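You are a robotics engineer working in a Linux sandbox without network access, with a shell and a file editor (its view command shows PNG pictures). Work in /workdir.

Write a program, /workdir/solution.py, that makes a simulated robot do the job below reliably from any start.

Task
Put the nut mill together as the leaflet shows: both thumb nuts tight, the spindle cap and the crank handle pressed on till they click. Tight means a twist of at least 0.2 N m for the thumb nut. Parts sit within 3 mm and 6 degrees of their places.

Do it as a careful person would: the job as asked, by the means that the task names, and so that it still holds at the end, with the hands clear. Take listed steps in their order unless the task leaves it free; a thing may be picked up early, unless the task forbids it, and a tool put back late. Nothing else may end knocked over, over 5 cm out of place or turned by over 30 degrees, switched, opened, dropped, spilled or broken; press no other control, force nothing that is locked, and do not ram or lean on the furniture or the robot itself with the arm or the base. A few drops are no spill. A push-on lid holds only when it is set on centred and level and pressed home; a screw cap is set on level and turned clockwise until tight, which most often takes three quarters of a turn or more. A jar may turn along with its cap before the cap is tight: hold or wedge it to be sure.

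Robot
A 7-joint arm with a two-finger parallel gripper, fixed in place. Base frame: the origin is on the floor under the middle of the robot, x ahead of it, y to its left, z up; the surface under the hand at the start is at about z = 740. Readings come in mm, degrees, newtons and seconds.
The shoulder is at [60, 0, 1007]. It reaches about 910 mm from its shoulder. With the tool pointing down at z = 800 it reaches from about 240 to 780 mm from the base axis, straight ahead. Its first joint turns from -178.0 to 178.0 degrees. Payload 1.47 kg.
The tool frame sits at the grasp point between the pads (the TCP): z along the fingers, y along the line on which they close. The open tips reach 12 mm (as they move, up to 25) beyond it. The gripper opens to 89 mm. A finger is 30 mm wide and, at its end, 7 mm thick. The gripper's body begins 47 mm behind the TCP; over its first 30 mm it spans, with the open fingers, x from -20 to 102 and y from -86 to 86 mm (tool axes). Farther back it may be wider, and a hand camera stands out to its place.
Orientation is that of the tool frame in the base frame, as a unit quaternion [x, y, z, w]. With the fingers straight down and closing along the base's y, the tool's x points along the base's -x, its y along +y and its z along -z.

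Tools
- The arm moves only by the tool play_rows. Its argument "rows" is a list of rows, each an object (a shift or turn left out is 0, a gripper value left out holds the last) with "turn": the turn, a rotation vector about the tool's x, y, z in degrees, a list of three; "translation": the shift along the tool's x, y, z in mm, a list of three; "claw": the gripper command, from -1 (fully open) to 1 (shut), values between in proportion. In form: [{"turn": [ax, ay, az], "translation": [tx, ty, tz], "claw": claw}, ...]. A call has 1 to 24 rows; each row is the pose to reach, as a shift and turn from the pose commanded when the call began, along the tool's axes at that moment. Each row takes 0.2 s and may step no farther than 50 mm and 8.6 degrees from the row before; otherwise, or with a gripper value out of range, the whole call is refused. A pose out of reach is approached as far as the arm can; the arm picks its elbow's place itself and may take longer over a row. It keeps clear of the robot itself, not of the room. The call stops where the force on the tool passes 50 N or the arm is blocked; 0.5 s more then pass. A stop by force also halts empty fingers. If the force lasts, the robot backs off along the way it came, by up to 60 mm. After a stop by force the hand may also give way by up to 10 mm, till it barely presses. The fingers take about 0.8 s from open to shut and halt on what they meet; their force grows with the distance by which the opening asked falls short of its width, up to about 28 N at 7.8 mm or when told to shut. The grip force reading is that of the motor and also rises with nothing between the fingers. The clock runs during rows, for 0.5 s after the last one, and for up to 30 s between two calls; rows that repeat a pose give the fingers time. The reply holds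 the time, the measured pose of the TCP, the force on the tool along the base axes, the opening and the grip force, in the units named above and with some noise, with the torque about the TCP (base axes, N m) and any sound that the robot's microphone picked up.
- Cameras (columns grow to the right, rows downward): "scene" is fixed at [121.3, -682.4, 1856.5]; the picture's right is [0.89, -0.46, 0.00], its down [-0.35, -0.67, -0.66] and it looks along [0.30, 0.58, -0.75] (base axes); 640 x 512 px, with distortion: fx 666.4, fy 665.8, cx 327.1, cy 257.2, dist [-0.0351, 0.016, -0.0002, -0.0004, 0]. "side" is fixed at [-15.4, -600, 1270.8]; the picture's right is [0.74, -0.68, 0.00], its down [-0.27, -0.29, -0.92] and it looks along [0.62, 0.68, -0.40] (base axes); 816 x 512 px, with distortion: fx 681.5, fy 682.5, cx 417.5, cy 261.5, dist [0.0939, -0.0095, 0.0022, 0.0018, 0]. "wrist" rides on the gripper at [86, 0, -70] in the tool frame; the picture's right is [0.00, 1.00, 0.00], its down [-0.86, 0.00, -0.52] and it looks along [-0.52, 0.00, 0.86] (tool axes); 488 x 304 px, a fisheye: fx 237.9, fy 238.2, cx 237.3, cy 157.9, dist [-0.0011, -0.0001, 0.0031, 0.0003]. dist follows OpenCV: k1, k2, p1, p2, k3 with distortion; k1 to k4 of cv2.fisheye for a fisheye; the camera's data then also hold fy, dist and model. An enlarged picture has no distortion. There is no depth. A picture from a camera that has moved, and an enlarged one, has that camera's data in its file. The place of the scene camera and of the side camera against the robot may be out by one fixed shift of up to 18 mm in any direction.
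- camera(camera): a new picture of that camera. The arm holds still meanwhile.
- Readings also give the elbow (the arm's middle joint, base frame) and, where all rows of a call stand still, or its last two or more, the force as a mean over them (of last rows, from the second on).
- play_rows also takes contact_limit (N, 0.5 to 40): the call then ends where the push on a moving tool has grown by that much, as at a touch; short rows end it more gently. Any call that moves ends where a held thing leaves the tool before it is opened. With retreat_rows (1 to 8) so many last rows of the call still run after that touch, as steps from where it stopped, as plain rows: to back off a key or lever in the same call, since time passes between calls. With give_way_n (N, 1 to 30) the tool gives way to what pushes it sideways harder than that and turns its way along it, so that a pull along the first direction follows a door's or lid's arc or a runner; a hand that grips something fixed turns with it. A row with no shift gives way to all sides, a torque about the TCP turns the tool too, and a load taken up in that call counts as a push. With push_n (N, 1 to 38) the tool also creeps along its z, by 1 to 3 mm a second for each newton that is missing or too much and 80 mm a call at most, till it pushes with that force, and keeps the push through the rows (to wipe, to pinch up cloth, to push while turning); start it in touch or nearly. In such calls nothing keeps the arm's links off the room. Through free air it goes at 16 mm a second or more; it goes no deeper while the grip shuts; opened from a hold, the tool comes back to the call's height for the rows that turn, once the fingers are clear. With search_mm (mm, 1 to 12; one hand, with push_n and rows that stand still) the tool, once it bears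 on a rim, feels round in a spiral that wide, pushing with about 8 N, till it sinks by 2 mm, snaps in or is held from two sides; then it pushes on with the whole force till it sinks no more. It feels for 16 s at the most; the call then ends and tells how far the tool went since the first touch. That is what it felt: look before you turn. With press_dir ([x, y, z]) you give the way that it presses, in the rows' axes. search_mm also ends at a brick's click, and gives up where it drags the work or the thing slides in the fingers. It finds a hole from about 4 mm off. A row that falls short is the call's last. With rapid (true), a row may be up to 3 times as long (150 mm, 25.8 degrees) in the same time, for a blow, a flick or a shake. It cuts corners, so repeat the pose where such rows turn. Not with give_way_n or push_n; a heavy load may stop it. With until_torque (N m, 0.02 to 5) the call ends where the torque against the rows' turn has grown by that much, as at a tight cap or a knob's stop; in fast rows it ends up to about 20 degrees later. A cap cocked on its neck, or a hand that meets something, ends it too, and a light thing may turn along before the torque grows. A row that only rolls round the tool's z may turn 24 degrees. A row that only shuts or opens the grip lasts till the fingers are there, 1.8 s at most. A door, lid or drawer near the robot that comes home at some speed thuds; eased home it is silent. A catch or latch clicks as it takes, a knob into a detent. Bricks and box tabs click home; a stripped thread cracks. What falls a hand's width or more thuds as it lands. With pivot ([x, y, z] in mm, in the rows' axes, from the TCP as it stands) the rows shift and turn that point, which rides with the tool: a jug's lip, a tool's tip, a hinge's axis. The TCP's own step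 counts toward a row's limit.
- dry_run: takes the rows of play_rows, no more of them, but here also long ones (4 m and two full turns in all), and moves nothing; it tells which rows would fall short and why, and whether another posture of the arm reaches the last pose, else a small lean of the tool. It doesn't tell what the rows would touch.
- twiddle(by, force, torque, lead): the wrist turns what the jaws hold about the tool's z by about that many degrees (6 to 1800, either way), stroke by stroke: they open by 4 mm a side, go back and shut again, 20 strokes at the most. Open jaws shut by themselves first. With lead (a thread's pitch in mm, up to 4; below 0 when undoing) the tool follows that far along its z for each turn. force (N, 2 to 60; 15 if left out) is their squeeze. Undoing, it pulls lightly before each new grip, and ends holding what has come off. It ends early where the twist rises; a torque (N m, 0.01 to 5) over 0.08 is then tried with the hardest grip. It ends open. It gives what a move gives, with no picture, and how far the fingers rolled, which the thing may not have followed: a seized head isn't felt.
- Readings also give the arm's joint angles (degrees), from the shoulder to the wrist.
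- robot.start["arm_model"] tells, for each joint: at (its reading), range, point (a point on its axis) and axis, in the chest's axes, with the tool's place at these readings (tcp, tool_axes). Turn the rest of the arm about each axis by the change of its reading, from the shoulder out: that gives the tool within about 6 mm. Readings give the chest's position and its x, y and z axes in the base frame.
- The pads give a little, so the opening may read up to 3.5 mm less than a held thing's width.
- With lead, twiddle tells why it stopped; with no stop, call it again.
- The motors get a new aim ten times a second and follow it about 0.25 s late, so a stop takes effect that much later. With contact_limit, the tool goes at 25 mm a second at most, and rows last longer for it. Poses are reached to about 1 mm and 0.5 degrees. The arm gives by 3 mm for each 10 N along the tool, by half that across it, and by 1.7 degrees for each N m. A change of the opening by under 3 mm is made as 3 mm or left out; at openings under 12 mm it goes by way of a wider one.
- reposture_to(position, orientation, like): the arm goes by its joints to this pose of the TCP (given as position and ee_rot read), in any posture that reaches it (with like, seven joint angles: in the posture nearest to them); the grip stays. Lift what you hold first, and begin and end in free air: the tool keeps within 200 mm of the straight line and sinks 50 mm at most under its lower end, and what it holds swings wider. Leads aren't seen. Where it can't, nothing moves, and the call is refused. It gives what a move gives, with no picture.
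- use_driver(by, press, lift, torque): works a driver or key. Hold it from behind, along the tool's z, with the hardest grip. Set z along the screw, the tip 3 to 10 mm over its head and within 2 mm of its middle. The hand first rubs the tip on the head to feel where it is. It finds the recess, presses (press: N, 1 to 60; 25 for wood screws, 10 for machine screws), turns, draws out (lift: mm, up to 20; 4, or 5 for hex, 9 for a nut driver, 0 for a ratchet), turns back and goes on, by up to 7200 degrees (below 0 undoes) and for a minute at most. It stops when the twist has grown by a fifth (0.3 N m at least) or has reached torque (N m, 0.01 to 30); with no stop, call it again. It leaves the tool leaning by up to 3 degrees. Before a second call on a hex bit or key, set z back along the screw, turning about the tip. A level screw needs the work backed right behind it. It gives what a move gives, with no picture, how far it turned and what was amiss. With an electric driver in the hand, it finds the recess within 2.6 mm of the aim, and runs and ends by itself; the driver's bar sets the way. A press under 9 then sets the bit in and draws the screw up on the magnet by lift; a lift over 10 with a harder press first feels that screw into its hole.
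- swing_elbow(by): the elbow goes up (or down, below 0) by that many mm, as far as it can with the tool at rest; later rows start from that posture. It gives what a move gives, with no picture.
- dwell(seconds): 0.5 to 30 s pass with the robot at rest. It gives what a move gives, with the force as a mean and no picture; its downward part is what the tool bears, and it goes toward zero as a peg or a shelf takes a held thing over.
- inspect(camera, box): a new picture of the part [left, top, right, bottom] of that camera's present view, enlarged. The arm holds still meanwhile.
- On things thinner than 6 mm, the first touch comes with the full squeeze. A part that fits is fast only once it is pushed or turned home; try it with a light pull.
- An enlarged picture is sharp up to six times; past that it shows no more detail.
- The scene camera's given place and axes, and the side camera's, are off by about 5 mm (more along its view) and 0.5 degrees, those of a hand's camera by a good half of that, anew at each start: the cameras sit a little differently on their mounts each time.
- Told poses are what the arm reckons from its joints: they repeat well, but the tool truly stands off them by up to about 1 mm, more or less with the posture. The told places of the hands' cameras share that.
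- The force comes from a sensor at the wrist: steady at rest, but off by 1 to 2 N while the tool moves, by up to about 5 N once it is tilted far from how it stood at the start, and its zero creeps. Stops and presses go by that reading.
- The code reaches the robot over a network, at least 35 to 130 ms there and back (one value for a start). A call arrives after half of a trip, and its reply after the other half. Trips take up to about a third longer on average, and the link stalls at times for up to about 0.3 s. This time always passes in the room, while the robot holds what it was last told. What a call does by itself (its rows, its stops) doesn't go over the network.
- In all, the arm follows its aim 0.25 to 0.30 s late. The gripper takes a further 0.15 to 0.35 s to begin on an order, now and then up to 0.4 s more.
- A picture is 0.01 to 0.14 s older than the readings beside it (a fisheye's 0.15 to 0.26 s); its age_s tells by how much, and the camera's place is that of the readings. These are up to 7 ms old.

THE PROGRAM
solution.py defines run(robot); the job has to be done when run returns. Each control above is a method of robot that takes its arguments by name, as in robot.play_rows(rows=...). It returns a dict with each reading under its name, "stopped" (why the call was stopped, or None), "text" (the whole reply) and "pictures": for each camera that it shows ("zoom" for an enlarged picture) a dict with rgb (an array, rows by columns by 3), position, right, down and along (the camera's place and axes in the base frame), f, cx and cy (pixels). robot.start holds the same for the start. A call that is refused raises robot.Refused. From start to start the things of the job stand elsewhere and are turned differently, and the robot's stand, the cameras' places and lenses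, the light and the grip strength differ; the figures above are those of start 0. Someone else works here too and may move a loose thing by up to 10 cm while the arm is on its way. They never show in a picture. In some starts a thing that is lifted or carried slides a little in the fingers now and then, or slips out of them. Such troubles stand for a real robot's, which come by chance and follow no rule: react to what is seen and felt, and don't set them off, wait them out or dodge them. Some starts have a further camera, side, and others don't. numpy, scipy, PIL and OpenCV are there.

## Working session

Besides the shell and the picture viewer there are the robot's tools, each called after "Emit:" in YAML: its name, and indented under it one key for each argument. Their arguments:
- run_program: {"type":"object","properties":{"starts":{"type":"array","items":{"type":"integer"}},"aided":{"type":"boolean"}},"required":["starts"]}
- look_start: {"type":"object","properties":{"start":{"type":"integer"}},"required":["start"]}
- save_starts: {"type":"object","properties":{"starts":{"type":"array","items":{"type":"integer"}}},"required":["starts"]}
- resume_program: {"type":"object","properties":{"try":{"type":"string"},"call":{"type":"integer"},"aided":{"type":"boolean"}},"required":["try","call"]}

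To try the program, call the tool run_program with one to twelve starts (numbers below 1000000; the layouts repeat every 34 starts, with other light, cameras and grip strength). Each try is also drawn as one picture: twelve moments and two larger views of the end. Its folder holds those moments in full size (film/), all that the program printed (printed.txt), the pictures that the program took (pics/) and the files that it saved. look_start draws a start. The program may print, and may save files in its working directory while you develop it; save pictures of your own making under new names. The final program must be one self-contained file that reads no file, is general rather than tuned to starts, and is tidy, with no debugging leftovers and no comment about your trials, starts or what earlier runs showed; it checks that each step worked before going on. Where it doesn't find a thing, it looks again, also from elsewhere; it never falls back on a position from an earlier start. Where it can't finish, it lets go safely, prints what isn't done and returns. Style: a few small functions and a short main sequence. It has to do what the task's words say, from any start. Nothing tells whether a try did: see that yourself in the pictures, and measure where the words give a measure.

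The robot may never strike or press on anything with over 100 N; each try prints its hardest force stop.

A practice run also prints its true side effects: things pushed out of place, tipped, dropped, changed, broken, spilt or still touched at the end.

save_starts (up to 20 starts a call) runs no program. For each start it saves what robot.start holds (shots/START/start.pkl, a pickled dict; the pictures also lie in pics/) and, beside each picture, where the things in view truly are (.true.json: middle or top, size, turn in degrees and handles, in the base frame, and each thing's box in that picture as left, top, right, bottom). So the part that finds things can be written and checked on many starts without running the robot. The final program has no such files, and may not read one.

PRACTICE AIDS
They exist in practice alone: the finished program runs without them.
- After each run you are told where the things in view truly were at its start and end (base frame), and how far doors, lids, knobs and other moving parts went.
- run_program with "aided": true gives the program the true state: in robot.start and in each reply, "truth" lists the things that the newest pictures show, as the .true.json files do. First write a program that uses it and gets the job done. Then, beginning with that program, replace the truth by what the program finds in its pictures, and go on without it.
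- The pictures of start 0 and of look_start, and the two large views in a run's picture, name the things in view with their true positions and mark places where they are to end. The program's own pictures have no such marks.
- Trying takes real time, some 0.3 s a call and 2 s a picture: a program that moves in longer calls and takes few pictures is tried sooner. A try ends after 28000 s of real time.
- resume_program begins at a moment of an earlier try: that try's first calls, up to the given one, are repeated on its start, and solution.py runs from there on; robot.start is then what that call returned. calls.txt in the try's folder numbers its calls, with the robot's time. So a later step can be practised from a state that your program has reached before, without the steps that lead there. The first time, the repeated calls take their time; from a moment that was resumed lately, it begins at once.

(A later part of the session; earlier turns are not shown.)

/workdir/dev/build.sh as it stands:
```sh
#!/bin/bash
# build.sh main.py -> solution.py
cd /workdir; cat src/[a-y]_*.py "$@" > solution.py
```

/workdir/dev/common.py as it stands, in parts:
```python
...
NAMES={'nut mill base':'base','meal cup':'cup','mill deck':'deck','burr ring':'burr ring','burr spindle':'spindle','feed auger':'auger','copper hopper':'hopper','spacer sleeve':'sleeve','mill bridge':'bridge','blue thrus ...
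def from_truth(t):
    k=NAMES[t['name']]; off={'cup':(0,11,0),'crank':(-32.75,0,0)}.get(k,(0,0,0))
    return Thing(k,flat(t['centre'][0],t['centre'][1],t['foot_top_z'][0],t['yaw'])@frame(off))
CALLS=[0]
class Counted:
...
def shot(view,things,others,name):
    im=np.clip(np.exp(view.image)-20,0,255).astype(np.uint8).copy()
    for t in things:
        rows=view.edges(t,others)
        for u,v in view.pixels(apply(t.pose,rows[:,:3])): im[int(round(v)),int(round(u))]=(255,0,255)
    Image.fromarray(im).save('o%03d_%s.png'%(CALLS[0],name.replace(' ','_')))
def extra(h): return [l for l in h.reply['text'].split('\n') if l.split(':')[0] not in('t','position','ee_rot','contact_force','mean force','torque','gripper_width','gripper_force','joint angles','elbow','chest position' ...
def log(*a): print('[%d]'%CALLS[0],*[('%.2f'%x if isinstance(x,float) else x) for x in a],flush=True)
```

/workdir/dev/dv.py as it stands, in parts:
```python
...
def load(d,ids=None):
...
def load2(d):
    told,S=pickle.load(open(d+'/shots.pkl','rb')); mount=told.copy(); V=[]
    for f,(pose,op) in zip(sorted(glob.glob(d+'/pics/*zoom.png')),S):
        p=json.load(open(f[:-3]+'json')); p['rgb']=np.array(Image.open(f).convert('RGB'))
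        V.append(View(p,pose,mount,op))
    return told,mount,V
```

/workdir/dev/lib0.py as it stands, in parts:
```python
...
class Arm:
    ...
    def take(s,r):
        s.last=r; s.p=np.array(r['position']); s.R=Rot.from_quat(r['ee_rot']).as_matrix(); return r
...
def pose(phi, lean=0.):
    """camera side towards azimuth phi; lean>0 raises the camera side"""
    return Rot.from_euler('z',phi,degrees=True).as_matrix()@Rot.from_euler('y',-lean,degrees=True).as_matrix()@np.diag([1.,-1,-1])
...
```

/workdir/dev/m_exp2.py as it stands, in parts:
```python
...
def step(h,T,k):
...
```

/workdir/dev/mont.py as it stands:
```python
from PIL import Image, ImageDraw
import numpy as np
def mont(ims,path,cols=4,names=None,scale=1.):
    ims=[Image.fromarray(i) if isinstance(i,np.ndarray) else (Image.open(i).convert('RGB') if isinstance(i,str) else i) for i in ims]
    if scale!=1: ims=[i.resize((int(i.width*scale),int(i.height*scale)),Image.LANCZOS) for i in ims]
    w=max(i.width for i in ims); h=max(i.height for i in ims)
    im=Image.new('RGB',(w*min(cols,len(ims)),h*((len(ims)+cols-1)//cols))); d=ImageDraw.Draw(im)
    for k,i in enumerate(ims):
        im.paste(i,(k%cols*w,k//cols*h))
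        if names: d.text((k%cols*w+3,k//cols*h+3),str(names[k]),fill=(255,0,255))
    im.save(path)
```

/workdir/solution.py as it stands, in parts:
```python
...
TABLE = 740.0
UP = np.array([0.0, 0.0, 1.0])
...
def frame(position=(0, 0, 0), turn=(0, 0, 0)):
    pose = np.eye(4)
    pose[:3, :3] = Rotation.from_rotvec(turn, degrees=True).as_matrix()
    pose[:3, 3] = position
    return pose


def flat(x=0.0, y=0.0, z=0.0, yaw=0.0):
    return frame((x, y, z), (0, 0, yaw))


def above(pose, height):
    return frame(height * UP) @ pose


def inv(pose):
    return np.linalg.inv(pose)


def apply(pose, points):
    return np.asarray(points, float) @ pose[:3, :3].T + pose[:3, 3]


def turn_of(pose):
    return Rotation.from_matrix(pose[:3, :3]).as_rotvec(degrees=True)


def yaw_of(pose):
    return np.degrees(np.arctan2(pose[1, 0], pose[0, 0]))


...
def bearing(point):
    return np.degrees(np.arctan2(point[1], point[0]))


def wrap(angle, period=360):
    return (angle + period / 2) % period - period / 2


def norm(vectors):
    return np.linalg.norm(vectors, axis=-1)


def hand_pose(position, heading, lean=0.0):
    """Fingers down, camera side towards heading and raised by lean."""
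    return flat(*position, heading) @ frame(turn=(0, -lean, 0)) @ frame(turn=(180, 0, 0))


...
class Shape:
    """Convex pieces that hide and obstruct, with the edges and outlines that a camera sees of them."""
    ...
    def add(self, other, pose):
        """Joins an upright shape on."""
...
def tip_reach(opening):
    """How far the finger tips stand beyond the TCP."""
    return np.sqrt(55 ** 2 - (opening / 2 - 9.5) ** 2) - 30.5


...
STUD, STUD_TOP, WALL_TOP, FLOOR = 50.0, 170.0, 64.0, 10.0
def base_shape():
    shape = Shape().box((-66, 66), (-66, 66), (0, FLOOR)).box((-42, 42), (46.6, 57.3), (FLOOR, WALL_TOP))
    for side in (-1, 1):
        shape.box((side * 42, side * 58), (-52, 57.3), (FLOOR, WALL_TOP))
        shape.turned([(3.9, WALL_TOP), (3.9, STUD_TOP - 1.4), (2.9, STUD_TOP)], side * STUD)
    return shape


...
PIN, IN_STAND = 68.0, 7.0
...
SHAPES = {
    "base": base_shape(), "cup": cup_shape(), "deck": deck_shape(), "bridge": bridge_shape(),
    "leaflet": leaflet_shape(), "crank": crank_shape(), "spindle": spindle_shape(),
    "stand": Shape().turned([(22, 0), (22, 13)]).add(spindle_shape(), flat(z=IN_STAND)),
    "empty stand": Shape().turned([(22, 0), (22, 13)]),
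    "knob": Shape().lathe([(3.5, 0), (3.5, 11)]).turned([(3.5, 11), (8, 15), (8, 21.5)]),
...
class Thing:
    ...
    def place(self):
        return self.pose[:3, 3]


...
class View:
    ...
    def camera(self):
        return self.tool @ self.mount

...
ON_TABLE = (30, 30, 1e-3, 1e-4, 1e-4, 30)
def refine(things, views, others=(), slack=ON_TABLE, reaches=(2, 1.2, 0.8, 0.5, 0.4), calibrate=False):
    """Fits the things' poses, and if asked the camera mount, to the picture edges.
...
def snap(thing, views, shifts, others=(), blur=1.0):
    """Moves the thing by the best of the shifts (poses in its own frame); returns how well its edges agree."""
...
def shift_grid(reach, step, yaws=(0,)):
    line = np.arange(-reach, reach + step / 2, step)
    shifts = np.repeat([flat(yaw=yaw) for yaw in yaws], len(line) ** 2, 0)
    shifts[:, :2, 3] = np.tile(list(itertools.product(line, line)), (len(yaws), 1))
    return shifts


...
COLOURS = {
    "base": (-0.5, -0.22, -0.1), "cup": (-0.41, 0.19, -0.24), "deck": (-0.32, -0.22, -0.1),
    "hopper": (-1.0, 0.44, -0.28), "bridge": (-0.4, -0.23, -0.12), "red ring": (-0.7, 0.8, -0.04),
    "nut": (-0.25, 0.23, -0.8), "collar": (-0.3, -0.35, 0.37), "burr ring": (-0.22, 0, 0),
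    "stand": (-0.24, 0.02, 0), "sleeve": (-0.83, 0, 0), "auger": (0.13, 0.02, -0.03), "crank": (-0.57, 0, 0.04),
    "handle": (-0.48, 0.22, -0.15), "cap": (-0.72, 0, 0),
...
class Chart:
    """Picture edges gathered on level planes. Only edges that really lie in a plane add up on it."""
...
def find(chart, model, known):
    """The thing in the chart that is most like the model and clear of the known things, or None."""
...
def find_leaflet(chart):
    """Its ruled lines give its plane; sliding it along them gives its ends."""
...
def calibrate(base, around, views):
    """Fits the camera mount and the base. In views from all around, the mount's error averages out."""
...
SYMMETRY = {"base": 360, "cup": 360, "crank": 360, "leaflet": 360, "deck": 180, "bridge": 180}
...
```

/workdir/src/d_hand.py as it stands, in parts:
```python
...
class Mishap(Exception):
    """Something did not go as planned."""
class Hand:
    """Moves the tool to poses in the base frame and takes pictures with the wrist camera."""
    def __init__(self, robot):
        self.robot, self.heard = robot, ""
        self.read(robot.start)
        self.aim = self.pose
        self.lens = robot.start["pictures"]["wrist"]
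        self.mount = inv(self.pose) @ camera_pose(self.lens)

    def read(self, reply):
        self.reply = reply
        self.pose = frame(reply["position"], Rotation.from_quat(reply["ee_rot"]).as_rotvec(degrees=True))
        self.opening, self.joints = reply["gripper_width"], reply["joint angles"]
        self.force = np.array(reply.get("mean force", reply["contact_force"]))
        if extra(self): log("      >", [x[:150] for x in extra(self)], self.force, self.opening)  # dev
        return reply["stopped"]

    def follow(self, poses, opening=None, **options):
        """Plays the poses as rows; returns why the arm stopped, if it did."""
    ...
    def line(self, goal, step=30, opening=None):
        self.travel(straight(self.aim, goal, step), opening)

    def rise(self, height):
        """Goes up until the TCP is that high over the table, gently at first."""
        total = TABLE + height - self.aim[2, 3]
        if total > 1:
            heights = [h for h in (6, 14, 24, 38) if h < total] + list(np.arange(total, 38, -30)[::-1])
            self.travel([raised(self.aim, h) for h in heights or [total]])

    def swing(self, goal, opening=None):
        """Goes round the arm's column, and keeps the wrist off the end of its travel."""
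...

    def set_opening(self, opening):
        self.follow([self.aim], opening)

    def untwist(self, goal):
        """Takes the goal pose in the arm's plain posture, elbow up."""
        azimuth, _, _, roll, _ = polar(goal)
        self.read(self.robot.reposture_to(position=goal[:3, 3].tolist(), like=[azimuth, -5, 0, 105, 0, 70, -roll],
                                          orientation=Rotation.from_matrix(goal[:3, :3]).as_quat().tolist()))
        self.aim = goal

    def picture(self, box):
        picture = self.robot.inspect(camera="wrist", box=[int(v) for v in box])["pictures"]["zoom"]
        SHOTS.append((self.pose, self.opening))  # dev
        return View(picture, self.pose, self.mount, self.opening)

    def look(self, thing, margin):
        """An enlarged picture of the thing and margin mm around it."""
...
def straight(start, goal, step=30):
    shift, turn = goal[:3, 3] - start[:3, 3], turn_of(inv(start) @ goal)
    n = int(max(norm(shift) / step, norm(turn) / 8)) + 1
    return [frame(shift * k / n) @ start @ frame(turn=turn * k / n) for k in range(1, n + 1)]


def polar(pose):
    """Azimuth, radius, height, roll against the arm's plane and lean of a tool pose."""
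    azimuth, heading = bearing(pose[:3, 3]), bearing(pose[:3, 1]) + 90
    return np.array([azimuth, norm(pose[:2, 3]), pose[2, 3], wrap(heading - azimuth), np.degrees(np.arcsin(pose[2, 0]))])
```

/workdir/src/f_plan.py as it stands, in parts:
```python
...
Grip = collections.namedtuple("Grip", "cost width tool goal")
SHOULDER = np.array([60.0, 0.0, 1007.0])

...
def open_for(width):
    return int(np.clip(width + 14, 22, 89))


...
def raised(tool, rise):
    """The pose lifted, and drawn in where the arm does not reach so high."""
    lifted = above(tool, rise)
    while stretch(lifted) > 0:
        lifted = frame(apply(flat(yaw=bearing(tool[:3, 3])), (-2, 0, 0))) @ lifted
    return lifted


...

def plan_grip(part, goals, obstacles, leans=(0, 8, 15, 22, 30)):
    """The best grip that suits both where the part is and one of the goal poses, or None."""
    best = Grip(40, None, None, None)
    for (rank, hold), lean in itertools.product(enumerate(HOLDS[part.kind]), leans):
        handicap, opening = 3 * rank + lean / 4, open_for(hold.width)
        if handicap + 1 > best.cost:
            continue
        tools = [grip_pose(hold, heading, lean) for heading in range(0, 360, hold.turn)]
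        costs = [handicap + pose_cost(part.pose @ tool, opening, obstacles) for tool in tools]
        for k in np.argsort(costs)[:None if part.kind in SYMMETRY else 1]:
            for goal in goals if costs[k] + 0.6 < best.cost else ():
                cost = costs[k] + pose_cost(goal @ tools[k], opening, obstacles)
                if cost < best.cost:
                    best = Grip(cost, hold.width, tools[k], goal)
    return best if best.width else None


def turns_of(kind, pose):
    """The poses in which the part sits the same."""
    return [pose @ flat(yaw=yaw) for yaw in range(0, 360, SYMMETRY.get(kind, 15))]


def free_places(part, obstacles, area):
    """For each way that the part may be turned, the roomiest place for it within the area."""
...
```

View /workdir/pics/m1.png

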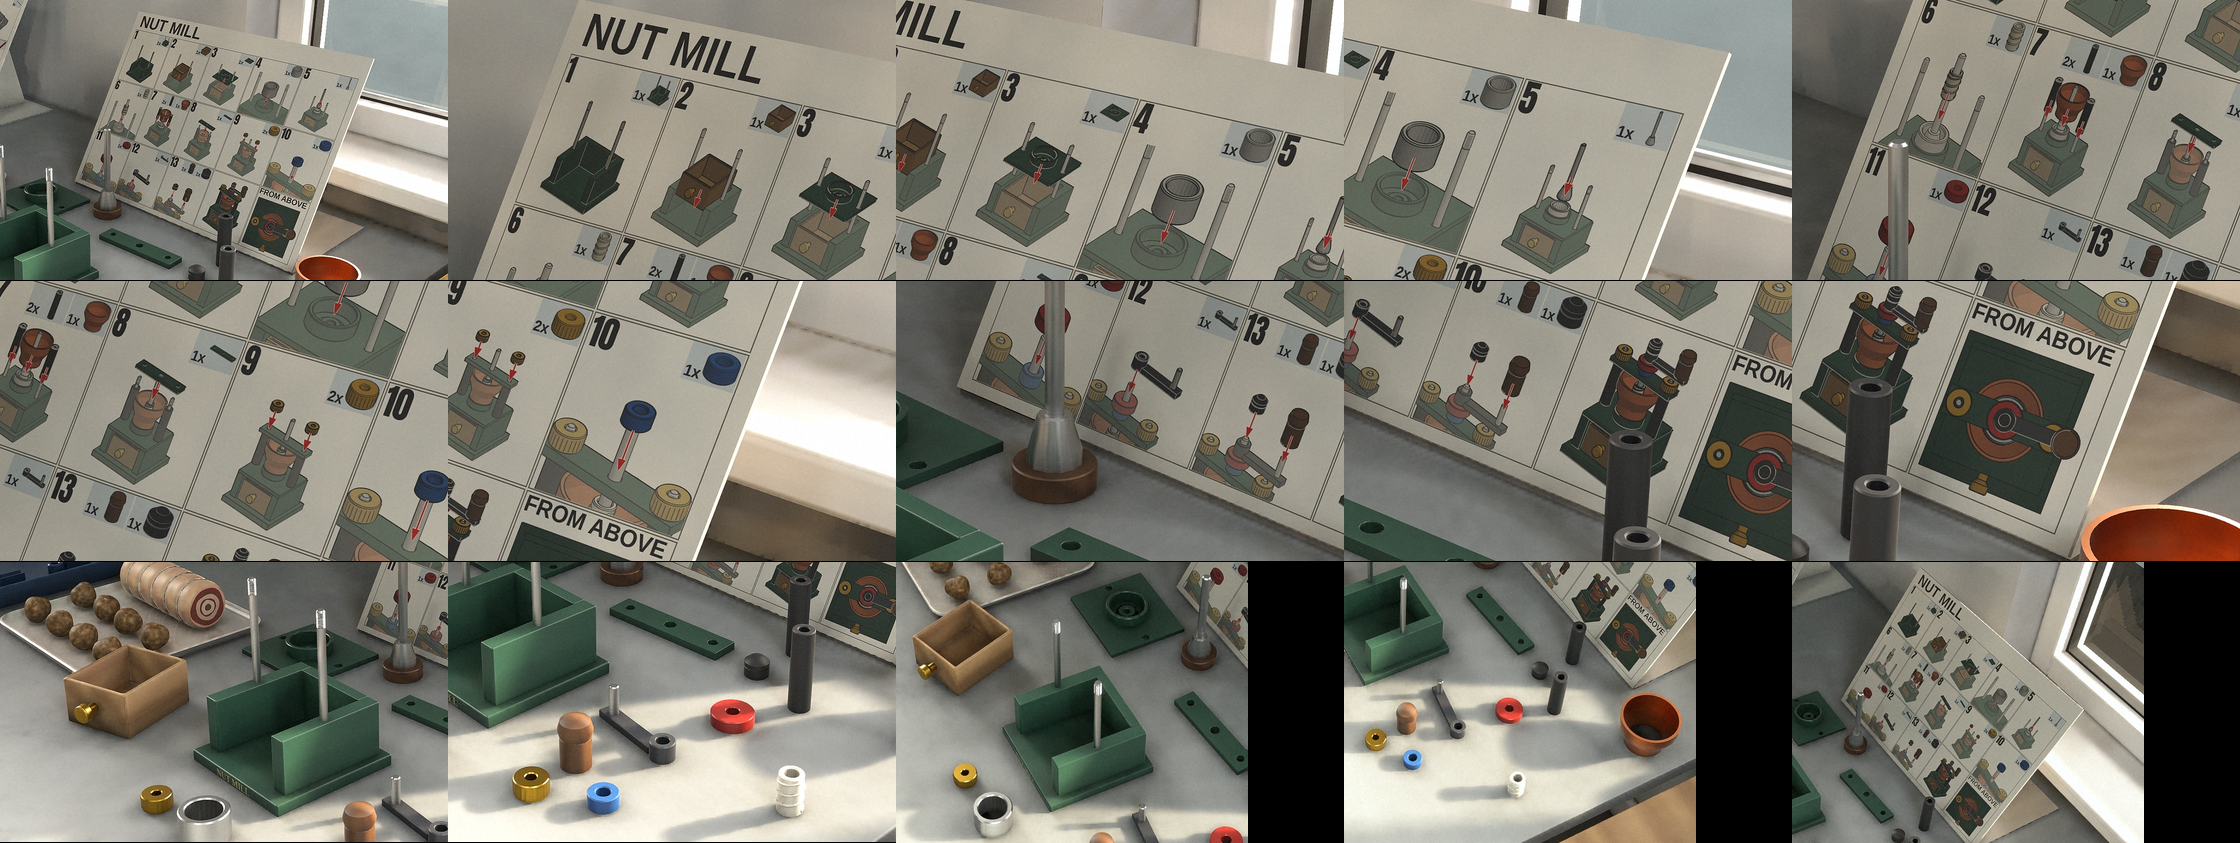

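```bash
cd /workdir; python3 - <<'E'
import re
s=open('src/d_hand.py').read()
s=s.replace('''        self.robot, self.heard = robot, ""
        self.read(robot.start)
''','''        self.robot, self.load, self.held, self.heard = robot, None, None, ""
        self.read(robot.start)
''')
s=s.replace('''        if extra(self): log(''','''        self.heard += str(reply.get("sound") or "")
        if self.load:
            self.load.pose = self.pose @ self.held
        if extra(self): log(''')
s=s.replace('''    def set_opening(self, opening):
        self.follow([self.aim], opening)
''','''    def feel(self, goal, step, limit):
        """Goes straight towards the goal; tells whether something stopped the tool."""
        stopped = self.follow(straight(self.aim, goal, step), contact_limit=limit)
        self.follow([self.aim] * 2)
        log("      feel", bool(stopped), "left", (self.pose - goal)[:3, 3], "f", self.force, self.opening)  # dev
        return bool(stopped)

    def grasp(self, thing):
        self.load, self.held = thing, inv(self.pose) @ thing.pose
        self.follow([self.aim], 0)
        self.grasped = self.opening

    def holds(self):
        return self.load is not None and self.opening > max(self.grasped - 5, 2)

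    def release(self, opening):
        self.load = None
        self.follow([self.aim], opening)

    def bring(self, pose):
        """The tool pose that puts the load at that pose."""
        return pose @ inv(self.held)
''')
open('src/d_hand.py','w').write(s)
E
cat > src/g_bench.py <<'E'
# ---------------------------------------------------------------- keeping track of the table

SEEN = 0.38


def spots(azimuths, radii):
    return [(azimuth, radius) for k, azimuth in enumerate(azimuths) for radius in radii[::(-1) ** k]]


SWEEPS = [spots((39, 13, -13, -39), (350, 515, 700, 890)), spots((-52, -26, 0, 26, 52), (400, 600, 800))]


def survey(hand, places):
    """Two pictures of the table at each azimuth and radius."""
    hand.rise(310)
    views, z = [], hand.aim[2, 3] if hand.load else TABLE + 310
    for azimuth, radius in places:
        reach, lean = (np.interp(radius, (350, 515, 700, 890), v) for v in ((380, 480, 600, 720), (0, 10, 20, 30)))
        hand.swing(raised(hand_pose(apply(flat(yaw=azimuth), (reach, 0, z)), azimuth, lean), 0))
        views += [hand.picture(box) for box in ((60, 0, 245, 185), (230, 0, 415, 185))]
    return views


def views_around(hand, base):
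    azimuth, views = bearing(base.place), []
    hand.swing(hand_pose(base.place + 310 * UP, azimuth))
    hand.untwist(hand.aim)
    for roll, height in ((-135, 230), (-45, 300), (45, 230), (135, 300)):
        hand.swing(hand_pose(apply(flat(*base.place, azimuth + roll), (30, 0, height)), azimuth + roll))
        views.append(hand.look(base, 25))
    return views


def first_look(hand):
    """Finds the base and calibrates the camera on it; returns the base and the pictures of the table."""
    told = hand.mount.copy()
    hand.rise(360)
    hand.untwist(hand_pose(apply(flat(yaw=39), (380, 0, TABLE + 360)), 39))
    for places in SWEEPS * 2:
        views = survey(hand, places)
        base = find(Chart(views), Thing("base", flat(z=TABLE), base_shape()), [])
        if base and calibrate(base, views_around(hand, base), views) > 0.55:
            return base, views
        hand.mount[:] = told
    raise Mishap("the base cannot be found")


class Bench:
    """What is known of the table: the mill as far as it is built, and the things around it."""

    def __init__(self, hand):
        self.hand = hand
        self.mill, views = first_look(hand)
        chart, missing = Chart(views), []
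        self.things = [self.mill] + find_leaflet(chart)
        for kind in list(COLOURS)[1:]:
            for _ in range(2 if kind in ("nut", "sleeve") else 1):
                model = Thing(kind, flat(z=TABLE))
                thing = find(chart, model, self.things)
                (self.things if thing else missing).append(thing or model)
        parts = [t for t in self.things if t.kind != "leaflet"]
        refine(parts, views, self.things, reaches=(1.5, 1, 0.7, 0.5), calibrate=True)
        log("mount", hand.mount[:3, 3], turn_of(hand.mount))  # dev
        self.area = ConvexHull([t.place[:2] for t in parts])
        for thing in missing:
            self.search(thing, SWEEPS[::-1])
            self.things.append(thing)

    def others(self, thing):
        return [t for t in self.things if t is not thing]

    def search(self, thing, sweeps=None):
        """Looks for a thing that has moved: near its last place, then all over the table."""
        azimuth, radius = bearing(thing.place), norm(thing.place[:2])
        known = [t for t in self.others(thing) if t is not self.hand.load]
        for places in sweeps or [spots((azimuth - 8, azimuth + 8), (radius - 60, radius + 60))] + SWEEPS:
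            found = find(Chart(survey(self.hand, places)), Thing(thing.kind, flat(z=TABLE), thing.shape), known)
            if found:
                thing.pose = found.pose
                return
        raise Mishap(f"the {thing.kind} cannot be found")

    def measure(self, thing, view, shifts, blur, slack, others):
        """Corrects the thing's pose if the view shows it within the shifts; tells whether it does."""
        before = thing.pose
        snap(thing, [view], shifts, others, blur)
        met = refine([thing], [view], others, slack, reaches=(1.5, 1, 0.7, 0.5, 0.4, 0.4))
        score = snap(thing, [view], np.eye(4)[None], others, 0.7)
        log("   see", thing.kind, float(score), float(met), "d", (thing.place - before[:3, 3]) @ view.tool[:3, :3], "turn", turn_of(inv(before) @ thing.pose), versus(self.hand, thing))  # dev
        shot(view, [thing], others, thing.kind)  # dev
        if score < SEEN:
            thing.pose = before
        return score >= SEEN

    def sight(self, thing, reach):
        """Measures a standing thing that is at most reach mm off."""
        shifts = shift_grid(reach, reach / 8, np.arange(-3, 3.1) if thing.kind in SYMMETRY else [0])
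        return self.measure(thing, self.hand.look(thing, reach + 6), shifts, max(reach / 7, 0.6), ON_TABLE, self.others(thing))

    def sight_load(self):
        """Measures how the load sits in the fingers, where it may have slid and swung."""
        hand = self.hand
        view = hand.look(hand.load, 16)
        for wide in (1, 2):
            slides = itertools.product(np.arange(-4 * wide, 4 * wide + 0.1, 0.8), range(-4, 12 * wide), range(-9 * wide, 9 * wide + 1, 3))
            shifts = inv(hand.held) @ np.array([frame((x, 0, z + 20), (0, pitch, 0)) for x, z, pitch in slides]) @ flat(z=-20) @ hand.held
            if self.measure(hand.load, view, shifts, 0.8, [3] * 6, [self.mill]):
                hand.held = inv(hand.pose) @ hand.load.pose
                return True
        return False


E
cat > src/h_work.py <<'E'
# ---------------------------------------------------------------- handling parts

# A step: the seat on the base, the height at which the part meets the mill, the tip that it goes over,
# and how far above the seat the palm makes the hand let go.
Step = collections.namedtuple("Step", "kind x z entry guide short", defaults=(None, 0))
SPINDLE_TOP = 196.0
STEPS = [
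    Step("cup", 0, FLOOR, WALL_TOP), Step("deck", 0, WALL_TOP, STUD_TOP), Step("burr ring", 0, 70, 85),
    Step("spindle", 0, 64, 98), Step("auger", 0, 98, SPINDLE_TOP, "spindle tip", 12),
    Step("sleeve", -STUD, 70, STUD_TOP, "stud tip"), Step("sleeve", STUD, 70, STUD_TOP, "stud tip"),
    Step("hopper", 0, 85, SPINDLE_TOP, None, 11), Step("bridge", 0, 144, SPINDLE_TOP),
    Step("nut", -STUD, 152, STUD_TOP, "stud tip"), Step("nut", STUD, 152, STUD_TOP, "stud tip"),
    Step("collar", 0, 152, SPINDLE_TOP, "spindle tip"), Step("red ring", 0, 164, SPINDLE_TOP, "spindle tip"),
    Step("crank", 0, 175, SPINDLE_TOP, "spindle tip"), Step("cap", 0, 190, SPINDLE_TOP, "spindle tip"),
    Step("handle", PIN, 182, 208, "pin tip"),
]
CRUISE = 285


def at_height(tool, height):
    return raised(tool, TABLE + height - tool[2, 3])


def carry_height(bench):
    hand = bench.hand
    lowest = apply(hand.load.pose, hand.load.shape.skin)[:, 2].min()
    return bench.mill.shape.top + 40 + hand.pose[2, 3] - lowest


def pick_up(bench, part, grip):
    hand = bench.hand
    hand.swing(at_height(part.pose @ grip.tool, CRUISE), open_for(grip.width))
    if not bench.sight(part, 8):
        raise Mishap(f"the {part.kind} is not at its place")
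    clear = part.shape.top - apply(grip.tool, (0, 0, tip_reach(grip.width)))[2]
    hand.line(raised(part.pose @ grip.tool, clear + 25))
    if not bench.sight(part, 4):
        raise Mishap(f"the {part.kind} has moved")
    hand.line(raised(part.pose @ grip.tool, clear + 10))
    if hand.feel(part.pose @ grip.tool, 4, 6):
        raise Mishap(f"something is in the way of the {part.kind}")
    if not bench.sight(part, 3):
        raise Mishap(f"the {part.kind} has moved")
    hand.grasp(part)
    log("   grasped", hand.opening, hand.force)  # dev
    if abs(hand.opening - grip.width) > 3:
        raise Mishap(f"the {part.kind} is not in the fingers")
    hand.held = frame((0, -(hand.held @ grip.tool)[1, 3], 0)) @ hand.held
    hand.rise(carry_height(bench))


def carry_over(bench, pose):
    hand = bench.hand
    hand.swing(at_height(hand.bring(pose), carry_height(bench)))
    if not bench.sight_load():
        raise Mishap(f"the {hand.load.kind} is not seen in the fingers")


def set_down(bench, place, width):
    hand = bench.hand
    carry_over(bench, place)
    hand.line(raised(hand.bring(place), 30))
    bench.sight_load()
    hand.feel(hand.bring(above(place, 4)), 4, 5) or hand.feel(hand.bring(above(place, -2)), 1, 3)
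    hand.release(open_for(width))
    hand.rise(CRUISE)


def line_up(bench, step, seat):
    """Holds the part over its seat and measures both; returns the pose that the part is to take."""
    hand, mill = bench.hand, bench.mill
    hand.line(hand.bring(above(mill.pose @ seat, step.entry - step.z + (36 if step.guide else 22))))
    if not bench.sight(mill, 3):
        raise Mishap("the mill has moved")
    goal = mill.pose @ seat
    if step.guide:
        tip = Thing(step.guide, flat(*goal[:2, 3], TABLE + step.entry))
        if bench.measure(tip, hand.look(tip, 12), shift_grid(6, 0.5), 0.6, ON_TABLE, [hand.load]):
            goal[:2, 3] = tip.place[:2]
    if not bench.sight_load():
        raise Mishap(f"the {step.kind} is not seen in the fingers")
    return goal


def lower(bench, step, goal):
    """Lowers the part until it is stopped or at its seat; returns how far above the seat it is."""
    hand, entry = bench.hand, step.entry - step.z
    end = step.short or -1.5
    hand.line(hand.bring(above(goal, entry + 12)))
    for height, pace, limit in ((entry - 6, 1.2, 4), (end + 7, 4, 8), (end, 1, 6)):
        if TABLE + step.z + max(height, end) < hand.load.place[2] - 1 and hand.feel(hand.bring(above(goal, max(height, end))), pace, limit):
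            break
    log("   lowered to", float(hand.load.place[2] - goal[2, 3]))  # dev
    bench.sight_load()
    return hand.load.place[2] - goal[2, 3]


def insert(bench, step, seat):
    hand, mill = bench.hand, bench.mill
    start = flat(y=-5) @ seat if step.kind == "cup" else seat
    carry_over(bench, mill.pose @ start)
    if not bench.sight(mill, 8):
        bench.search(mill)
        carry_over(bench, mill.pose @ start)
    for _ in range(3):
        goal = line_up(bench, step, start)
        gap = lower(bench, step, goal)
        log("   gap", float(gap))  # dev
        if gap < step.short + 2 or (step.kind in ("nut", "cap", "handle") and gap < step.entry - step.z - 1):
            break
        hand.feel(above(hand.aim, step.entry - step.z - gap + 10), 4, 20)
    else:
        raise Mishap(f"the {step.kind} does not go in")
    if step.kind == "cup":
        hand.line(above(hand.aim, 1.5))
        hand.feel(frame(5 * mill.pose[:3, 1]) @ hand.aim, 1, 3)
    if step.kind == "nut":
        for _ in range(3):
            z = hand.pose[2, 3]
            hand.read(hand.robot.twiddle(by=1800, force=15, torque=0.3, lead=1.25))
            log("   twiddle", hand.reply["text"], float(hand.pose[2, 3] - z), hand.reply.keys())  # dev
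            hand.aim = hand.pose
            if "tight" in hand.reply["text"] or "rose" in hand.reply["text"]:
                break
    if step.kind in ("cap", "handle"):
        hand.feel(hand.bring(above(goal, -10)), 1, 30)
        log("   pressed", float(hand.load.place[2] - goal[2, 3]), hand.heard, hand.reply.keys())  # dev
        hand.line(above(hand.aim, 4))


def seats_for(bench, step):
    return turns_of(step.kind, above(bench.mill.pose @ flat(step.x, 0, step.z), step.short))


def fit(bench, step):
    hand = bench.hand
    if step.kind == "spindle":
        for stand in [t for t in bench.things if t.kind == "stand"]:
            bench.things.append(Thing("spindle", above(stand.pose, IN_STAND)))
            stand.kind, stand.shape = "empty stand", SHAPES["empty stand"]
    part = next(t for t in bench.things if t.kind == step.kind)
    for _ in range(4):
        try:
            others, seats = bench.others(part), seats_for(bench, step)
            grip = plan_grip(part, seats, others, (0,) if step.kind == "nut" else LEANS)
            if grip is None:
                places = [p for p in free_places(part, others, bench.area) if plan_grip(Thing(part.kind, p), seats, others, (0,))]
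                grip = plan_grip(part, places, others)
                log("regrip", step.kind, float(grip.cost), polar(part.pose @ grip.tool), polar(grip.goal @ grip.tool))  # dev
                pick_up(bench, part, grip)
                set_down(bench, grip.goal, grip.width)
                continue
            log("plan", step.kind, float(grip.cost), polar(part.pose @ grip.tool), polar(grip.goal @ grip.tool))  # dev
            seat = inv(bench.mill.pose) @ above(grip.goal, -step.short)
            pick_up(bench, part, grip)
            insert(bench, step, seat)
            hand.release(open_for(grip.width))
            hand.rise(max(CRUISE, hand.aim[2, 3] - TABLE + 50))
            part.pose = bench.mill.pose @ seat
            shifts = np.concatenate([flat(z=z) @ shift_grid(2, 1) for z in range(-3, 16)])
            ok = bench.measure(part, hand.look(part, 15), shifts, 0.7, (3, 3, 3, 1, 1, 3), [bench.mill])
            log("SEAT", step.kind, ok, (inv(bench.mill.pose @ seat) @ part.pose)[:3, 3], versus(hand, part, True))  # dev
            bench.things.remove(part)
            bench.mill.shape.add(part.shape, seat)
            return
        except Mishap as mishap:
            log("MISHAP", mishap, hand.holds(), versus(hand, part, True))  # dev
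            if hand.holds():
                raise
            hand.release(min(89, hand.opening + 10))
            bench.search(part)
    raise Mishap(f"the {step.kind} could not be fitted")


E
sed -i 's/^def plan_grip(part, goals, obstacles, leans=(0, 8, 15, 22, 30)):/def plan_grip(part, goals, obstacles, leans=LEANS):/; s/^SHOULDER = /LEANS = (0, 8, 15, 22, 30)\nSHOULDER = /' src/f_plan.py
cat >> dev/common.py <<'E'
def versus(h,t,scene=False):
    tr=h.robot.camera(camera='scene').get('truth',[]) if scene and AIDED[0] else h.reply.get('truth',[])
    k={'stand':'spindle'}.get(t.kind,t.kind)
    c=[x for x in tr if NAMES.get(x['name'])==k]
    if not c: return ''
    x=min(c,key=lambda x:norm(np.array(x['centre'])-t.place)); p=from_truth(x)
    if scene:
        b=[from_truth(y) for y in tr if y['name']=='nut mill base']
        return 'TRUE %s tilt %s yaw %s'%((inv(b[0].pose)@p.pose)[:3,3].round(1) if b else x['centre'],x['tilt'],wrap(x['yaw']-yaw_of(b[0].pose)).round() if b else '')
    return 'err %s t%s'%((t.place-p.place).round(1),x['tilt'])
AIDED=[False]
def save(bench,k):
    h=bench.hand
    pickle.dump((CALLS[0],k,{a:v for a,v in h.__dict__.items() if a not in('robot','reply')},[(t.kind,t.pose,t.shape.__dict__ if t.kind=='base' else None) for t in bench.things],bench.area.points,{a:v for a,v in bench.__dict__.items() if a not in ('hand','things','mill','area')}),open('state%02d.pkl'%k,'wb')); log('=== step',k,'t',h.reply['t'])
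def restore(robot,f):
    CALLS[0],k,d,ts,pts,rest=pickle.load(open(f,'rb')); h=Hand.__new__(Hand); h.__dict__.update(d); h.robot=robot; h.reply=robot.start
    b=Bench.__new__(Bench); b.__dict__.update(rest); b.hand=h; b.things=[]; b.area=ConvexHull(pts)
    for kind,p,sd in ts:
        t=Thing(kind,p)
        if sd: t.shape=Shape(); t.shape.__dict__.update(sd); b.mill=t
        b.things.append(t)
    return b,k
E
sed -i "s/if l.split(':')\[0\] not in('t',/if l.split(':')[0] not in('truth','stops so far','t',/" dev/common.py
cat > dev/m_full.py <<'E'
RESUME=None
def run(robot):
    AIDED[0]='truth' in robot.start
    robot=Counted(robot)
    try:
        bench,first=restore(robot,RESUME) if RESUME else (Bench(Hand(robot)),0)
        for k in range(first,len(STEPS)):
            save(bench,k); fit(bench,STEPS[k])
        log('DONE')
    except Mishap as m: log('FAILED',m)
E
dev/build.sh dev/common.py dev/m_full.py; python3 -c "import ast;ast.parse(open('solution.py').read())"; grep -n "def extra" dev/common.py
```

```text
21:def extra(h): return [l for l in h.reply['text'].split('\n') if l.split(':')[0] not in('truth','stops so far','t','position','ee_rot','contact_force','mean force','torque','gripper_width','gripper_force','joint angles','elbow','chest position','chest axes') and not l.startswith('joints allow')]
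```

Emit:
run_program:
  starts: [0,4,6,9]
  aided: true

```text
start 0: the program ran to its end; ended at 178 s after 188 calls; force stops 0; side effects: none; picture: runs/011_start0/film.png
truly, at the start (base frame, mm): nut mill base middle [516.0, 129.0, 825.0], turned -91.0 degrees; meal cup middle [450.0, 320.0, 764.0], turned -72.0 degrees; mill deck middle [675.0, 301.0, 750.0], turned -90.0 degrees; burr ring middle [389.0, 82.0, 754.0], turned -139.0 degrees; burr spindle middle [718.0, 194.0, 813.0], turned -88.0 degrees; feed auger middle [547.0, -166.0, 756.0], turned -84.0 degrees; copper hopper middle [736.0, -177.0, 766.0], turned -127.0 degrees; spacer sleeve middle [658.0, -84.0, 777.0], turned -66.0 degrees; spacer sleeve middle [726.0, -26.0, 777.0], turned -116.0 degrees; mill bridge middle [673.0, 80.0, 744.0], turned -85.0 degrees; blue thrust collar middle [452.0, -71.0, 746.0], turned 178.0 degrees; red setting ring middle [602.0, -61.0, 745.0], turned 143.0 degrees; mill crank middle [530.0, -25.0, 756.0], turned 83.0 degrees; thumb nut middle [424.0, -23.0, 747.0], turned 171.0 degrees; thumb nut middle [385.0, 150.0, 747.0], turned 12.0 degrees; spindle cap middle [673.0, -25.0, 749.0], turned 26.0 degrees
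truly, at the end (base frame, mm): nut mill base middle [516.0, 129.0, 825.0], turned -91.0 degrees; meal cup middle [450.0, 320.0, 764.0], turned -72.0 degrees; mill deck middle [675.0, 301.0, 750.0], turned -90.0 degrees; burr ring middle [389.0, 82.0, 754.0], turned -139.0 degrees; burr spindle middle [718.0, 194.0, 813.0], turned -88.0 degrees; feed auger middle [547.0, -166.0, 756.0], turned -84.0 degrees; copper hopper middle [736.0, -177.0, 766.0], turned -127.0 degrees; spacer sleeve middle [658.0, -84.0, 777.0], turned -66.0 degrees; spacer sleeve middle [726.0, -26.0, 777.0], turned -116.0 degrees; mill bridge middle [673.0, 80.0, 744.0], turned -85.0 degrees; blue thrust collar middle [452.0, -71.0, 746.0], turned 178.0 degrees; red setting ring middle [602.0, -61.0, 745.0], turned 143.0 degrees; mill crank middle [530.0, -25.0, 756.0], turned 83.0 degrees; thumb nut middle [424.0, -23.0, 747.0], turned 171.0 degrees; thumb nut middle [385.0, 150.0, 747.0], turned 12.0 degrees; spindle cap middle [673.0, -25.0, 749.0], turned 26.0 degrees
[50] find base [ 0.    0.   -0.09] None None
[95] find base [0. 0. 0.] None None
[143] find base [0. 0. 0.] None None
[188] find base [0. 0. 0.] None None
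[188] FAILED the base cannot be found

start 4: the program ran to its end; ended at 167 s after 188 calls; force stops 0; side effects: none; picture: runs/011_start4/film.png
truly, at the start (base frame, mm): nut mill base middle [530.0, 60.0, 825.0], turned -90.0 degrees; meal cup middle [345.0, 183.0, 764.0], turned -33.0 degrees; mill deck middle [664.0, 256.0, 750.0], turned -100.0 degrees; burr ring middle [374.0, -23.0, 754.0], turned 45.0 degrees; burr spindle middle [715.0, 89.0, 813.0], turned -90.0 degrees; feed auger middle [677.0, -121.0, 756.0], turned 55.0 degrees; copper hopper middle [731.0, -224.0, 766.0], turned -127.0 degrees; spacer sleeve middle [692.0, -33.0, 777.0], turned -78.0 degrees; spacer sleeve middle [736.0, -121.0, 777.0], turned -71.0 degrees; mill bridge middle [651.0, 73.0, 744.0], turned -93.0 degrees; blue thrust collar middle [449.0, -212.0, 746.0], turned 92.0 degrees; red setting ring middle [291.0, -185.0, 745.0], turned -60.0 degrees; mill crank middle [614.0, -178.0, 756.0], turned -1.0 degrees; thumb nut middle [500.0, 250.0, 747.0], turned -51.0 degrees; thumb nut middle [565.0, -46.0, 747.0], turned 149.0 degrees; spindle cap middle [491.0, -243.0, 749.0], turned -22.0 degrees
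truly, at the end (base frame, mm): nut mill base middle [530.0, 60.0, 825.0], turned -90.0 degrees; meal cup middle [345.0, 183.0, 764.0], turned -33.0 degrees; mill deck middle [664.0, 256.0, 750.0], turned -100.0 degrees; burr ring middle [374.0, -23.0, 754.0], turned 45.0 degrees; burr spindle middle [715.0, 89.0, 813.0], turned -90.0 degrees; feed auger middle [677.0, -121.0, 756.0], turned 55.0 degrees; copper hopper middle [731.0, -224.0, 766.0], turned -127.0 degrees; spacer sleeve middle [692.0, -33.0, 777.0], turned -78.0 degrees; spacer sleeve middle [736.0, -121.0, 777.0], turned -71.0 degrees; mill bridge middle [651.0, 73.0, 744.0], turned -93.0 degrees; blue thrust collar middle [449.0, -212.0, 746.0], turned 92.0 degrees; red setting ring middle [291.0, -185.0, 745.0], turned -60.0 degrees; mill crank middle [614.0, -178.0, 756.0], turned -1.0 degrees; thumb nut middle [500.0, 250.0, 747.0], turned -51.0 degrees; thumb nut middle [565.0, -46.0, 747.0], turned 149.0 degrees; spindle cap middle [491.0, -243.0, 749.0], turned -22.0 degrees
[50] find base [0. 0. 0.] None None
[95] find base [0. 0. 0.] None None
[143] find base [ 0.    0.   -0.02] None None
[188] find base [0. 0. 0.] None None
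[188] FAILED the base cannot be found

start 6: the program ran to its end; ended at 171 s after 188 calls; force stops 0; side effects: none; picture: runs/011_start6/film.png
truly, at the start (base frame, mm): nut mill base middle [593.0, 10.0, 825.0], turned -97.0 degrees; meal cup middle [575.0, 258.0, 764.0], turned -91.0 degrees; mill deck middle [738.0, 246.0, 750.0], turned -98.0 degrees; burr ring middle [700.0, -121.0, 754.0], turned 103.0 degrees; burr spindle middle [668.0, 135.0, 813.0], turned -127.0 degrees; feed auger middle [619.0, -107.0, 756.0], turned -162.0 degrees; copper hopper middle [784.0, -219.0, 766.0], turned -150.0 degrees; spacer sleeve middle [779.0, -6.0, 777.0], turned -72.0 degrees; spacer sleeve middle [696.0, -34.0, 777.0], turned -73.0 degrees; mill bridge middle [758.0, 98.0, 744.0], turned -71.0 degrees; blue thrust collar middle [461.0, 149.0, 746.0], turned -179.0 degrees; red setting ring middle [491.0, -207.0, 745.0], turned -174.0 degrees; mill crank middle [470.0, 5.0, 756.0], turned -57.0 degrees; thumb nut middle [390.0, 110.0, 747.0], turned 11.0 degrees; thumb nut middle [571.0, 125.0, 747.0], turned 152.0 degrees; spindle cap middle [587.0, -190.0, 749.0], turned -35.0 degrees
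truly, at the end (base frame, mm): nut mill base middle [593.0, 10.0, 825.0], turned -97.0 degrees; meal cup middle [575.0, 258.0, 764.0], turned -91.0 degrees; mill deck middle [738.0, 246.0, 750.0], turned -98.0 degrees; burr ring middle [700.0, -121.0, 754.0], turned 103.0 degrees; burr spindle middle [668.0, 135.0, 813.0], turned -127.0 degrees; feed auger middle [619.0, -107.0, 756.0], turned -162.0 degrees; copper hopper middle [784.0, -219.0, 766.0], turned -150.0 degrees; spacer sleeve middle [779.0, -6.0, 777.0], turned -72.0 degrees; spacer sleeve middle [696.0, -34.0, 777.0], turned -73.0 degrees; mill bridge middle [758.0, 98.0, 744.0], turned -71.0 degrees; blue thrust collar middle [461.0, 149.0, 746.0], turned -179.0 degrees; red setting ring middle [491.0, -207.0, 745.0], turned -174.0 degrees; mill crank middle [470.0, 5.0, 756.0], turned -57.0 degrees; thumb nut middle [390.0, 110.0, 747.0], turned 11.0 degrees; thumb nut middle [571.0, 125.0, 747.0], turned 152.0 degrees; spindle cap middle [587.0, -190.0, 749.0], turned -35.0 degrees
[50] find base [ 0.    0.   -0.08] None None
[95] find base [ 0.    0.   -0.01] None None
[143] find base [0. 0. 0.] None None
[188] find base [ 0.  0. -0.] None None
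[188] FAILED the base cannot be found

start 9: the program ran to its end; ended at 173 s after 188 calls; force stops 0; side effects: none; picture: runs/011_start9/film.png
truly, at the start (base frame, mm): nut mill base middle [577.0, 153.0, 825.0], turned -89.0 degrees; meal cup middle [575.0, 365.0, 764.0], turned -85.0 degrees; mill deck middle [723.0, 357.0, 750.0], turned -93.0 degrees; burr ring middle [541.0, 270.0, 754.0], turned -109.0 degrees; burr spindle middle [764.0, 222.0, 813.0], turned -94.0 degrees; feed auger middle [458.0, 57.0, 756.0], turned -109.0 degrees; copper hopper middle [578.0, -32.0, 766.0], turned 116.0 degrees; spacer sleeve middle [778.0, 121.0, 777.0], turned -74.0 degrees; spacer sleeve middle [690.0, -50.0, 777.0], turned -57.0 degrees; mill bridge middle [725.0, 99.0, 744.0], turned -84.0 degrees; blue thrust collar middle [665.0, 45.0, 746.0], turned 60.0 degrees; red setting ring middle [673.0, -130.0, 745.0], turned -37.0 degrees; mill crank middle [439.0, 129.0, 756.0], turned -31.0 degrees; thumb nut middle [477.0, 297.0, 747.0], turned -60.0 degrees; thumb nut middle [695.0, 207.0, 747.0], turned 37.0 degrees; spindle cap middle [385.0, 60.0, 749.0], turned -19.0 degrees
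truly, at the end (base frame, mm): nut mill base middle [577.0, 153.0, 825.0], turned -89.0 degrees; meal cup middle [575.0, 365.0, 764.0], turned -85.0 degrees; mill deck middle [723.0, 357.0, 750.0], turned -93.0 degrees; burr ring middle [541.0, 270.0, 754.0], turned -109.0 degrees; burr spindle middle [764.0, 222.0, 813.0], turned -94.0 degrees; feed auger middle [458.0, 57.0, 756.0], turned -109.0 degrees; copper hopper middle [578.0, -32.0, 766.0], turned 116.0 degrees; spacer sleeve middle [778.0, 121.0, 777.0], turned -74.0 degrees; spacer sleeve middle [690.0, -50.0, 777.0], turned -57.0 degrees; mill bridge middle [725.0, 99.0, 744.0], turned -84.0 degrees; blue thrust collar middle [665.0, 45.0, 746.0], turned 60.0 degrees; red setting ring middle [673.0, -130.0, 745.0], turned -37.0 degrees; mill crank middle [439.0, 129.0, 756.0], turned -31.0 degrees; thumb nut middle [477.0, 297.0, 747.0], turned -60.0 degrees; thumb nut middle [695.0, 207.0, 747.0], turned 37.0 degrees; spindle cap middle [385.0, 60.0, 749.0], turned -19.0 degrees
[50] find base [ 0.   0.  -0.1] None None
[95] find base [0. 0. 0.] None None
[143] find base [ 0.   -0.06 -0.09] None None
[188] find base [0. 0. 0.] None None
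[188] FAILED the base cannot be found
```

```bash
cd /workdir; python3 - <<'E'
import sys; sys.path.insert(0,'dev')
from mont import *
import glob,json
fs=sorted(glob.glob('runs/011_start0/pics/*zoom.png'))
gs=sorted(glob.glob('runs/009_start0/pics/*zoom.png'))
mont(fs[8:12]+gs[8:12],'pics/m1.png',4,scale=.6)
for f in (fs[8],gs[8]): print(open(f[:-3]+'json').read())
E
grep -n "def survey_views" -A12 runs/009_start0/*.py | head -30; ls runs/009_start0
```

```text
{"position": [741.5, 169.2, 1153.6], "right": [0.2272, -0.9739, -0.0003], "down": [-0.9736, -0.2272, 0.0205], "along": [-0.0201, -0.0044, -0.9998], "f": 410.1, "cx": 472.1, "cy": 424.9, "age_s": 0.215}
{"position": [742.1, 169.0, 1153.8], "right": [0.2277, -0.9738, -0.0009], "down": [-0.9734, -0.2277, 0.0236], "along": [-0.0232, -0.0045, -0.9997], "f": 410.1, "cx": 472.1, "cy": 424.9, "age_s": 0.219}
508:def survey_views(hand):
509-    views = []
510-    for k, azimuth in enumerate((39, 13, -13, -39)):
511-        for radius, lean in ((380, 0), (480, 10), (600, 20), (720, 30))[::(-1) ** k]:
512-            hand.swing(hand_pose(apply(flat(yaw=azimuth), (radius, 0, TABLE + 310)), azimuth, lean))
513-            views += [hand.picture((60, 0, 245, 185)), hand.picture((230, 0, 415, 185))]
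514-    return views
515-
516-
517-# ---------------------------------------------------------------- choosing grips
518-
519-# kind: (width, height of the finger tips, where across the part, opening to approach with)
520-GRIPS = {
calls.txt
film
film.png
pics
printed.txt
shots.pkl
solution.py
```

View /workdir/pics/m1.png

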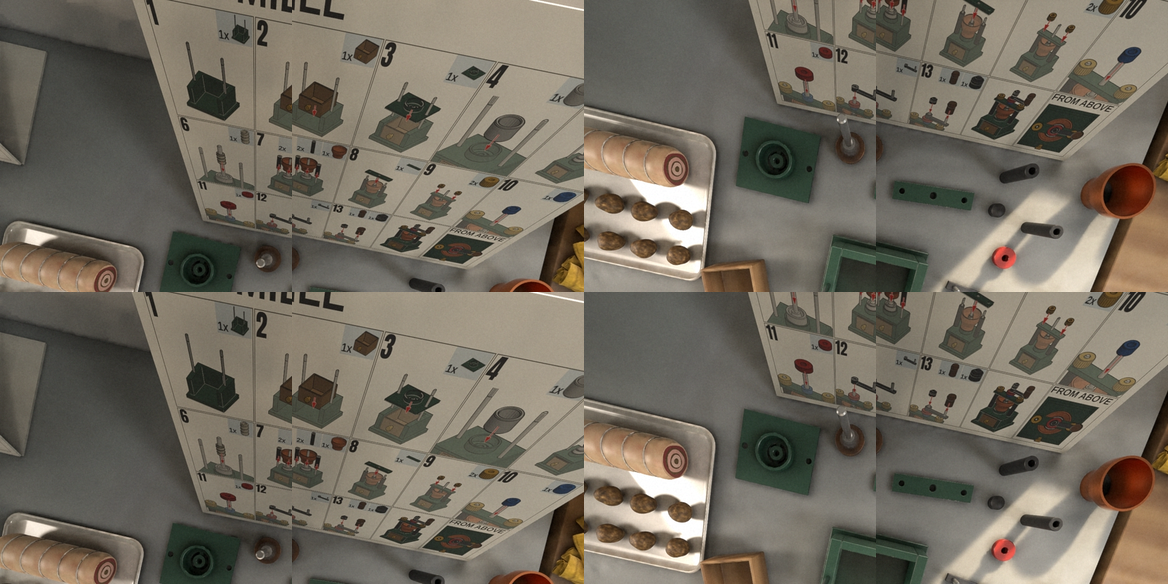

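```bash
cd /workdir; cat > /tmp/t.py <<'E'
exec(open('dev/dv.py').read())
def log(*a): print(*a)
told,mount,V=load2('runs/009_start0')
print(told)
b=find(Chart(V[:32]),Thing('base',flat(z=TABLE)),[])
n,told,mount,V=load('runs/011_start0',range(32))
print(told)
b=find(Chart(V[:32]),Thing('base',flat(z=TABLE)),[])
E
python3 /tmp/t.py; diff <(sed -n '/^class Hand/,/^def straight/p' runs/009_start0/solution.py) <(sed -n '/^class Hand/,/^def straight/p' solution.py) | head -60
```

```text
[[  0.    -0.86  -0.52  84.9 ]
 [  1.     0.    -0.    -1.73]
 [  0.    -0.52   0.86 -69.7 ]
 [  0.     0.     0.     1.  ]]
find base [0. 0. 0.] None None
[[  0.    -0.86  -0.52  84.9 ]
 [  1.     0.    -0.    -1.73]
 [  0.    -0.52   0.86 -69.7 ]
 [  0.     0.     0.     1.  ]]
find base [ 0.    0.   -0.12] None None
5c5
<         self.robot, self.sounds = robot, ""
---
>         self.robot, self.load, self.held, self.heard = robot, None, None, ""
15a16,19
>         self.heard += str(reply.get("sound") or "")
>         if self.load:
>             self.load.pose = self.pose @ self.held
>         if extra(self): log("      >", [x[:150] for x in extra(self)], self.force, self.opening)  # dev
31,35c35,49
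<     def line(self, goal, step=30, opening=None, rest=2, **options):
<         shift, turn = goal[:3, 3] - self.aim[:3, 3], turn_of(inv(self.aim) @ goal)
<         n = int(max(norm(shift) / step, norm(turn) / 8)) + 1
<         poses = [frame(shift * k / n) @ self.aim @ frame(turn=turn * k / n) for k in range(1, n + 1)]
<         return self.follow(poses + [goal] * rest, opening, **options)
---
>     def travel(self, poses, opening=None):
>         """A move through free air that ends at rest."""
>         stopped = self.follow(poses + poses[-1:] * 2, opening)
>         if stopped:
>             raise Mishap(stopped)
> 
>     def line(self, goal, step=30, opening=None):
>         self.travel(straight(self.aim, goal, step), opening)
> 
>     def rise(self, height):
>         """Goes up until the TCP is that high over the table, gently at first."""
>         total = TABLE + height - self.aim[2, 3]
>         if total > 1:
>             heights = [h for h in (6, 14, 24, 38) if h < total] + list(np.arange(total, 38, -30)[::-1])
>             self.travel([raised(self.aim, h) for h in heights or [total]])
43c57
<                     norm([abs((end - start)[[0, 3]].sum()), change[4]]) / 8)) + 1
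---
>                     norm([abs((end - start)[[0, 3]].sum()), change[4]]) / 7.5)) + 1
45,46c59,60
<                  for azimuth, radius, z, roll, lean in np.linspace(start, end, n + 1)[1:]]
<         return self.follow(poses + [goal] * 2, opening)
---
>                  for azimuth, radius, z, roll, lean in np.linspace(start, end, n + 1)]
>         self.travel(straight(self.aim, poses[0]) + poses[1:] + straight(poses[-1], goal), opening)
48,49c62,83
<     def set_opening(self, opening):
<         return self.follow([self.aim], opening)
---
>     def feel(self, goal, step, limit):
>         """Goes straight towards the goal; tells whether something stopped the tool."""
>         stopped = self.follow(straight(self.aim, goal, step), contact_limit=limit)
>         self.follow([self.aim] * 2)
>         log("      feel", bool(stopped), "left", (self.pose - goal)[:3, 3], "f", self.force, self.opening)  # dev
>         return bool(stopped)
> 
>     def grasp(self, thing):
>         self.load, self.held = thing, inv(self.pose) @ thing.pose
>         self.follow([self.aim], 0)
>         self.grasped = self.opening
> 
>     def holds(self):
>         return self.load is not None and self.opening > max(self.grasped - 5, 2)
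> 
```

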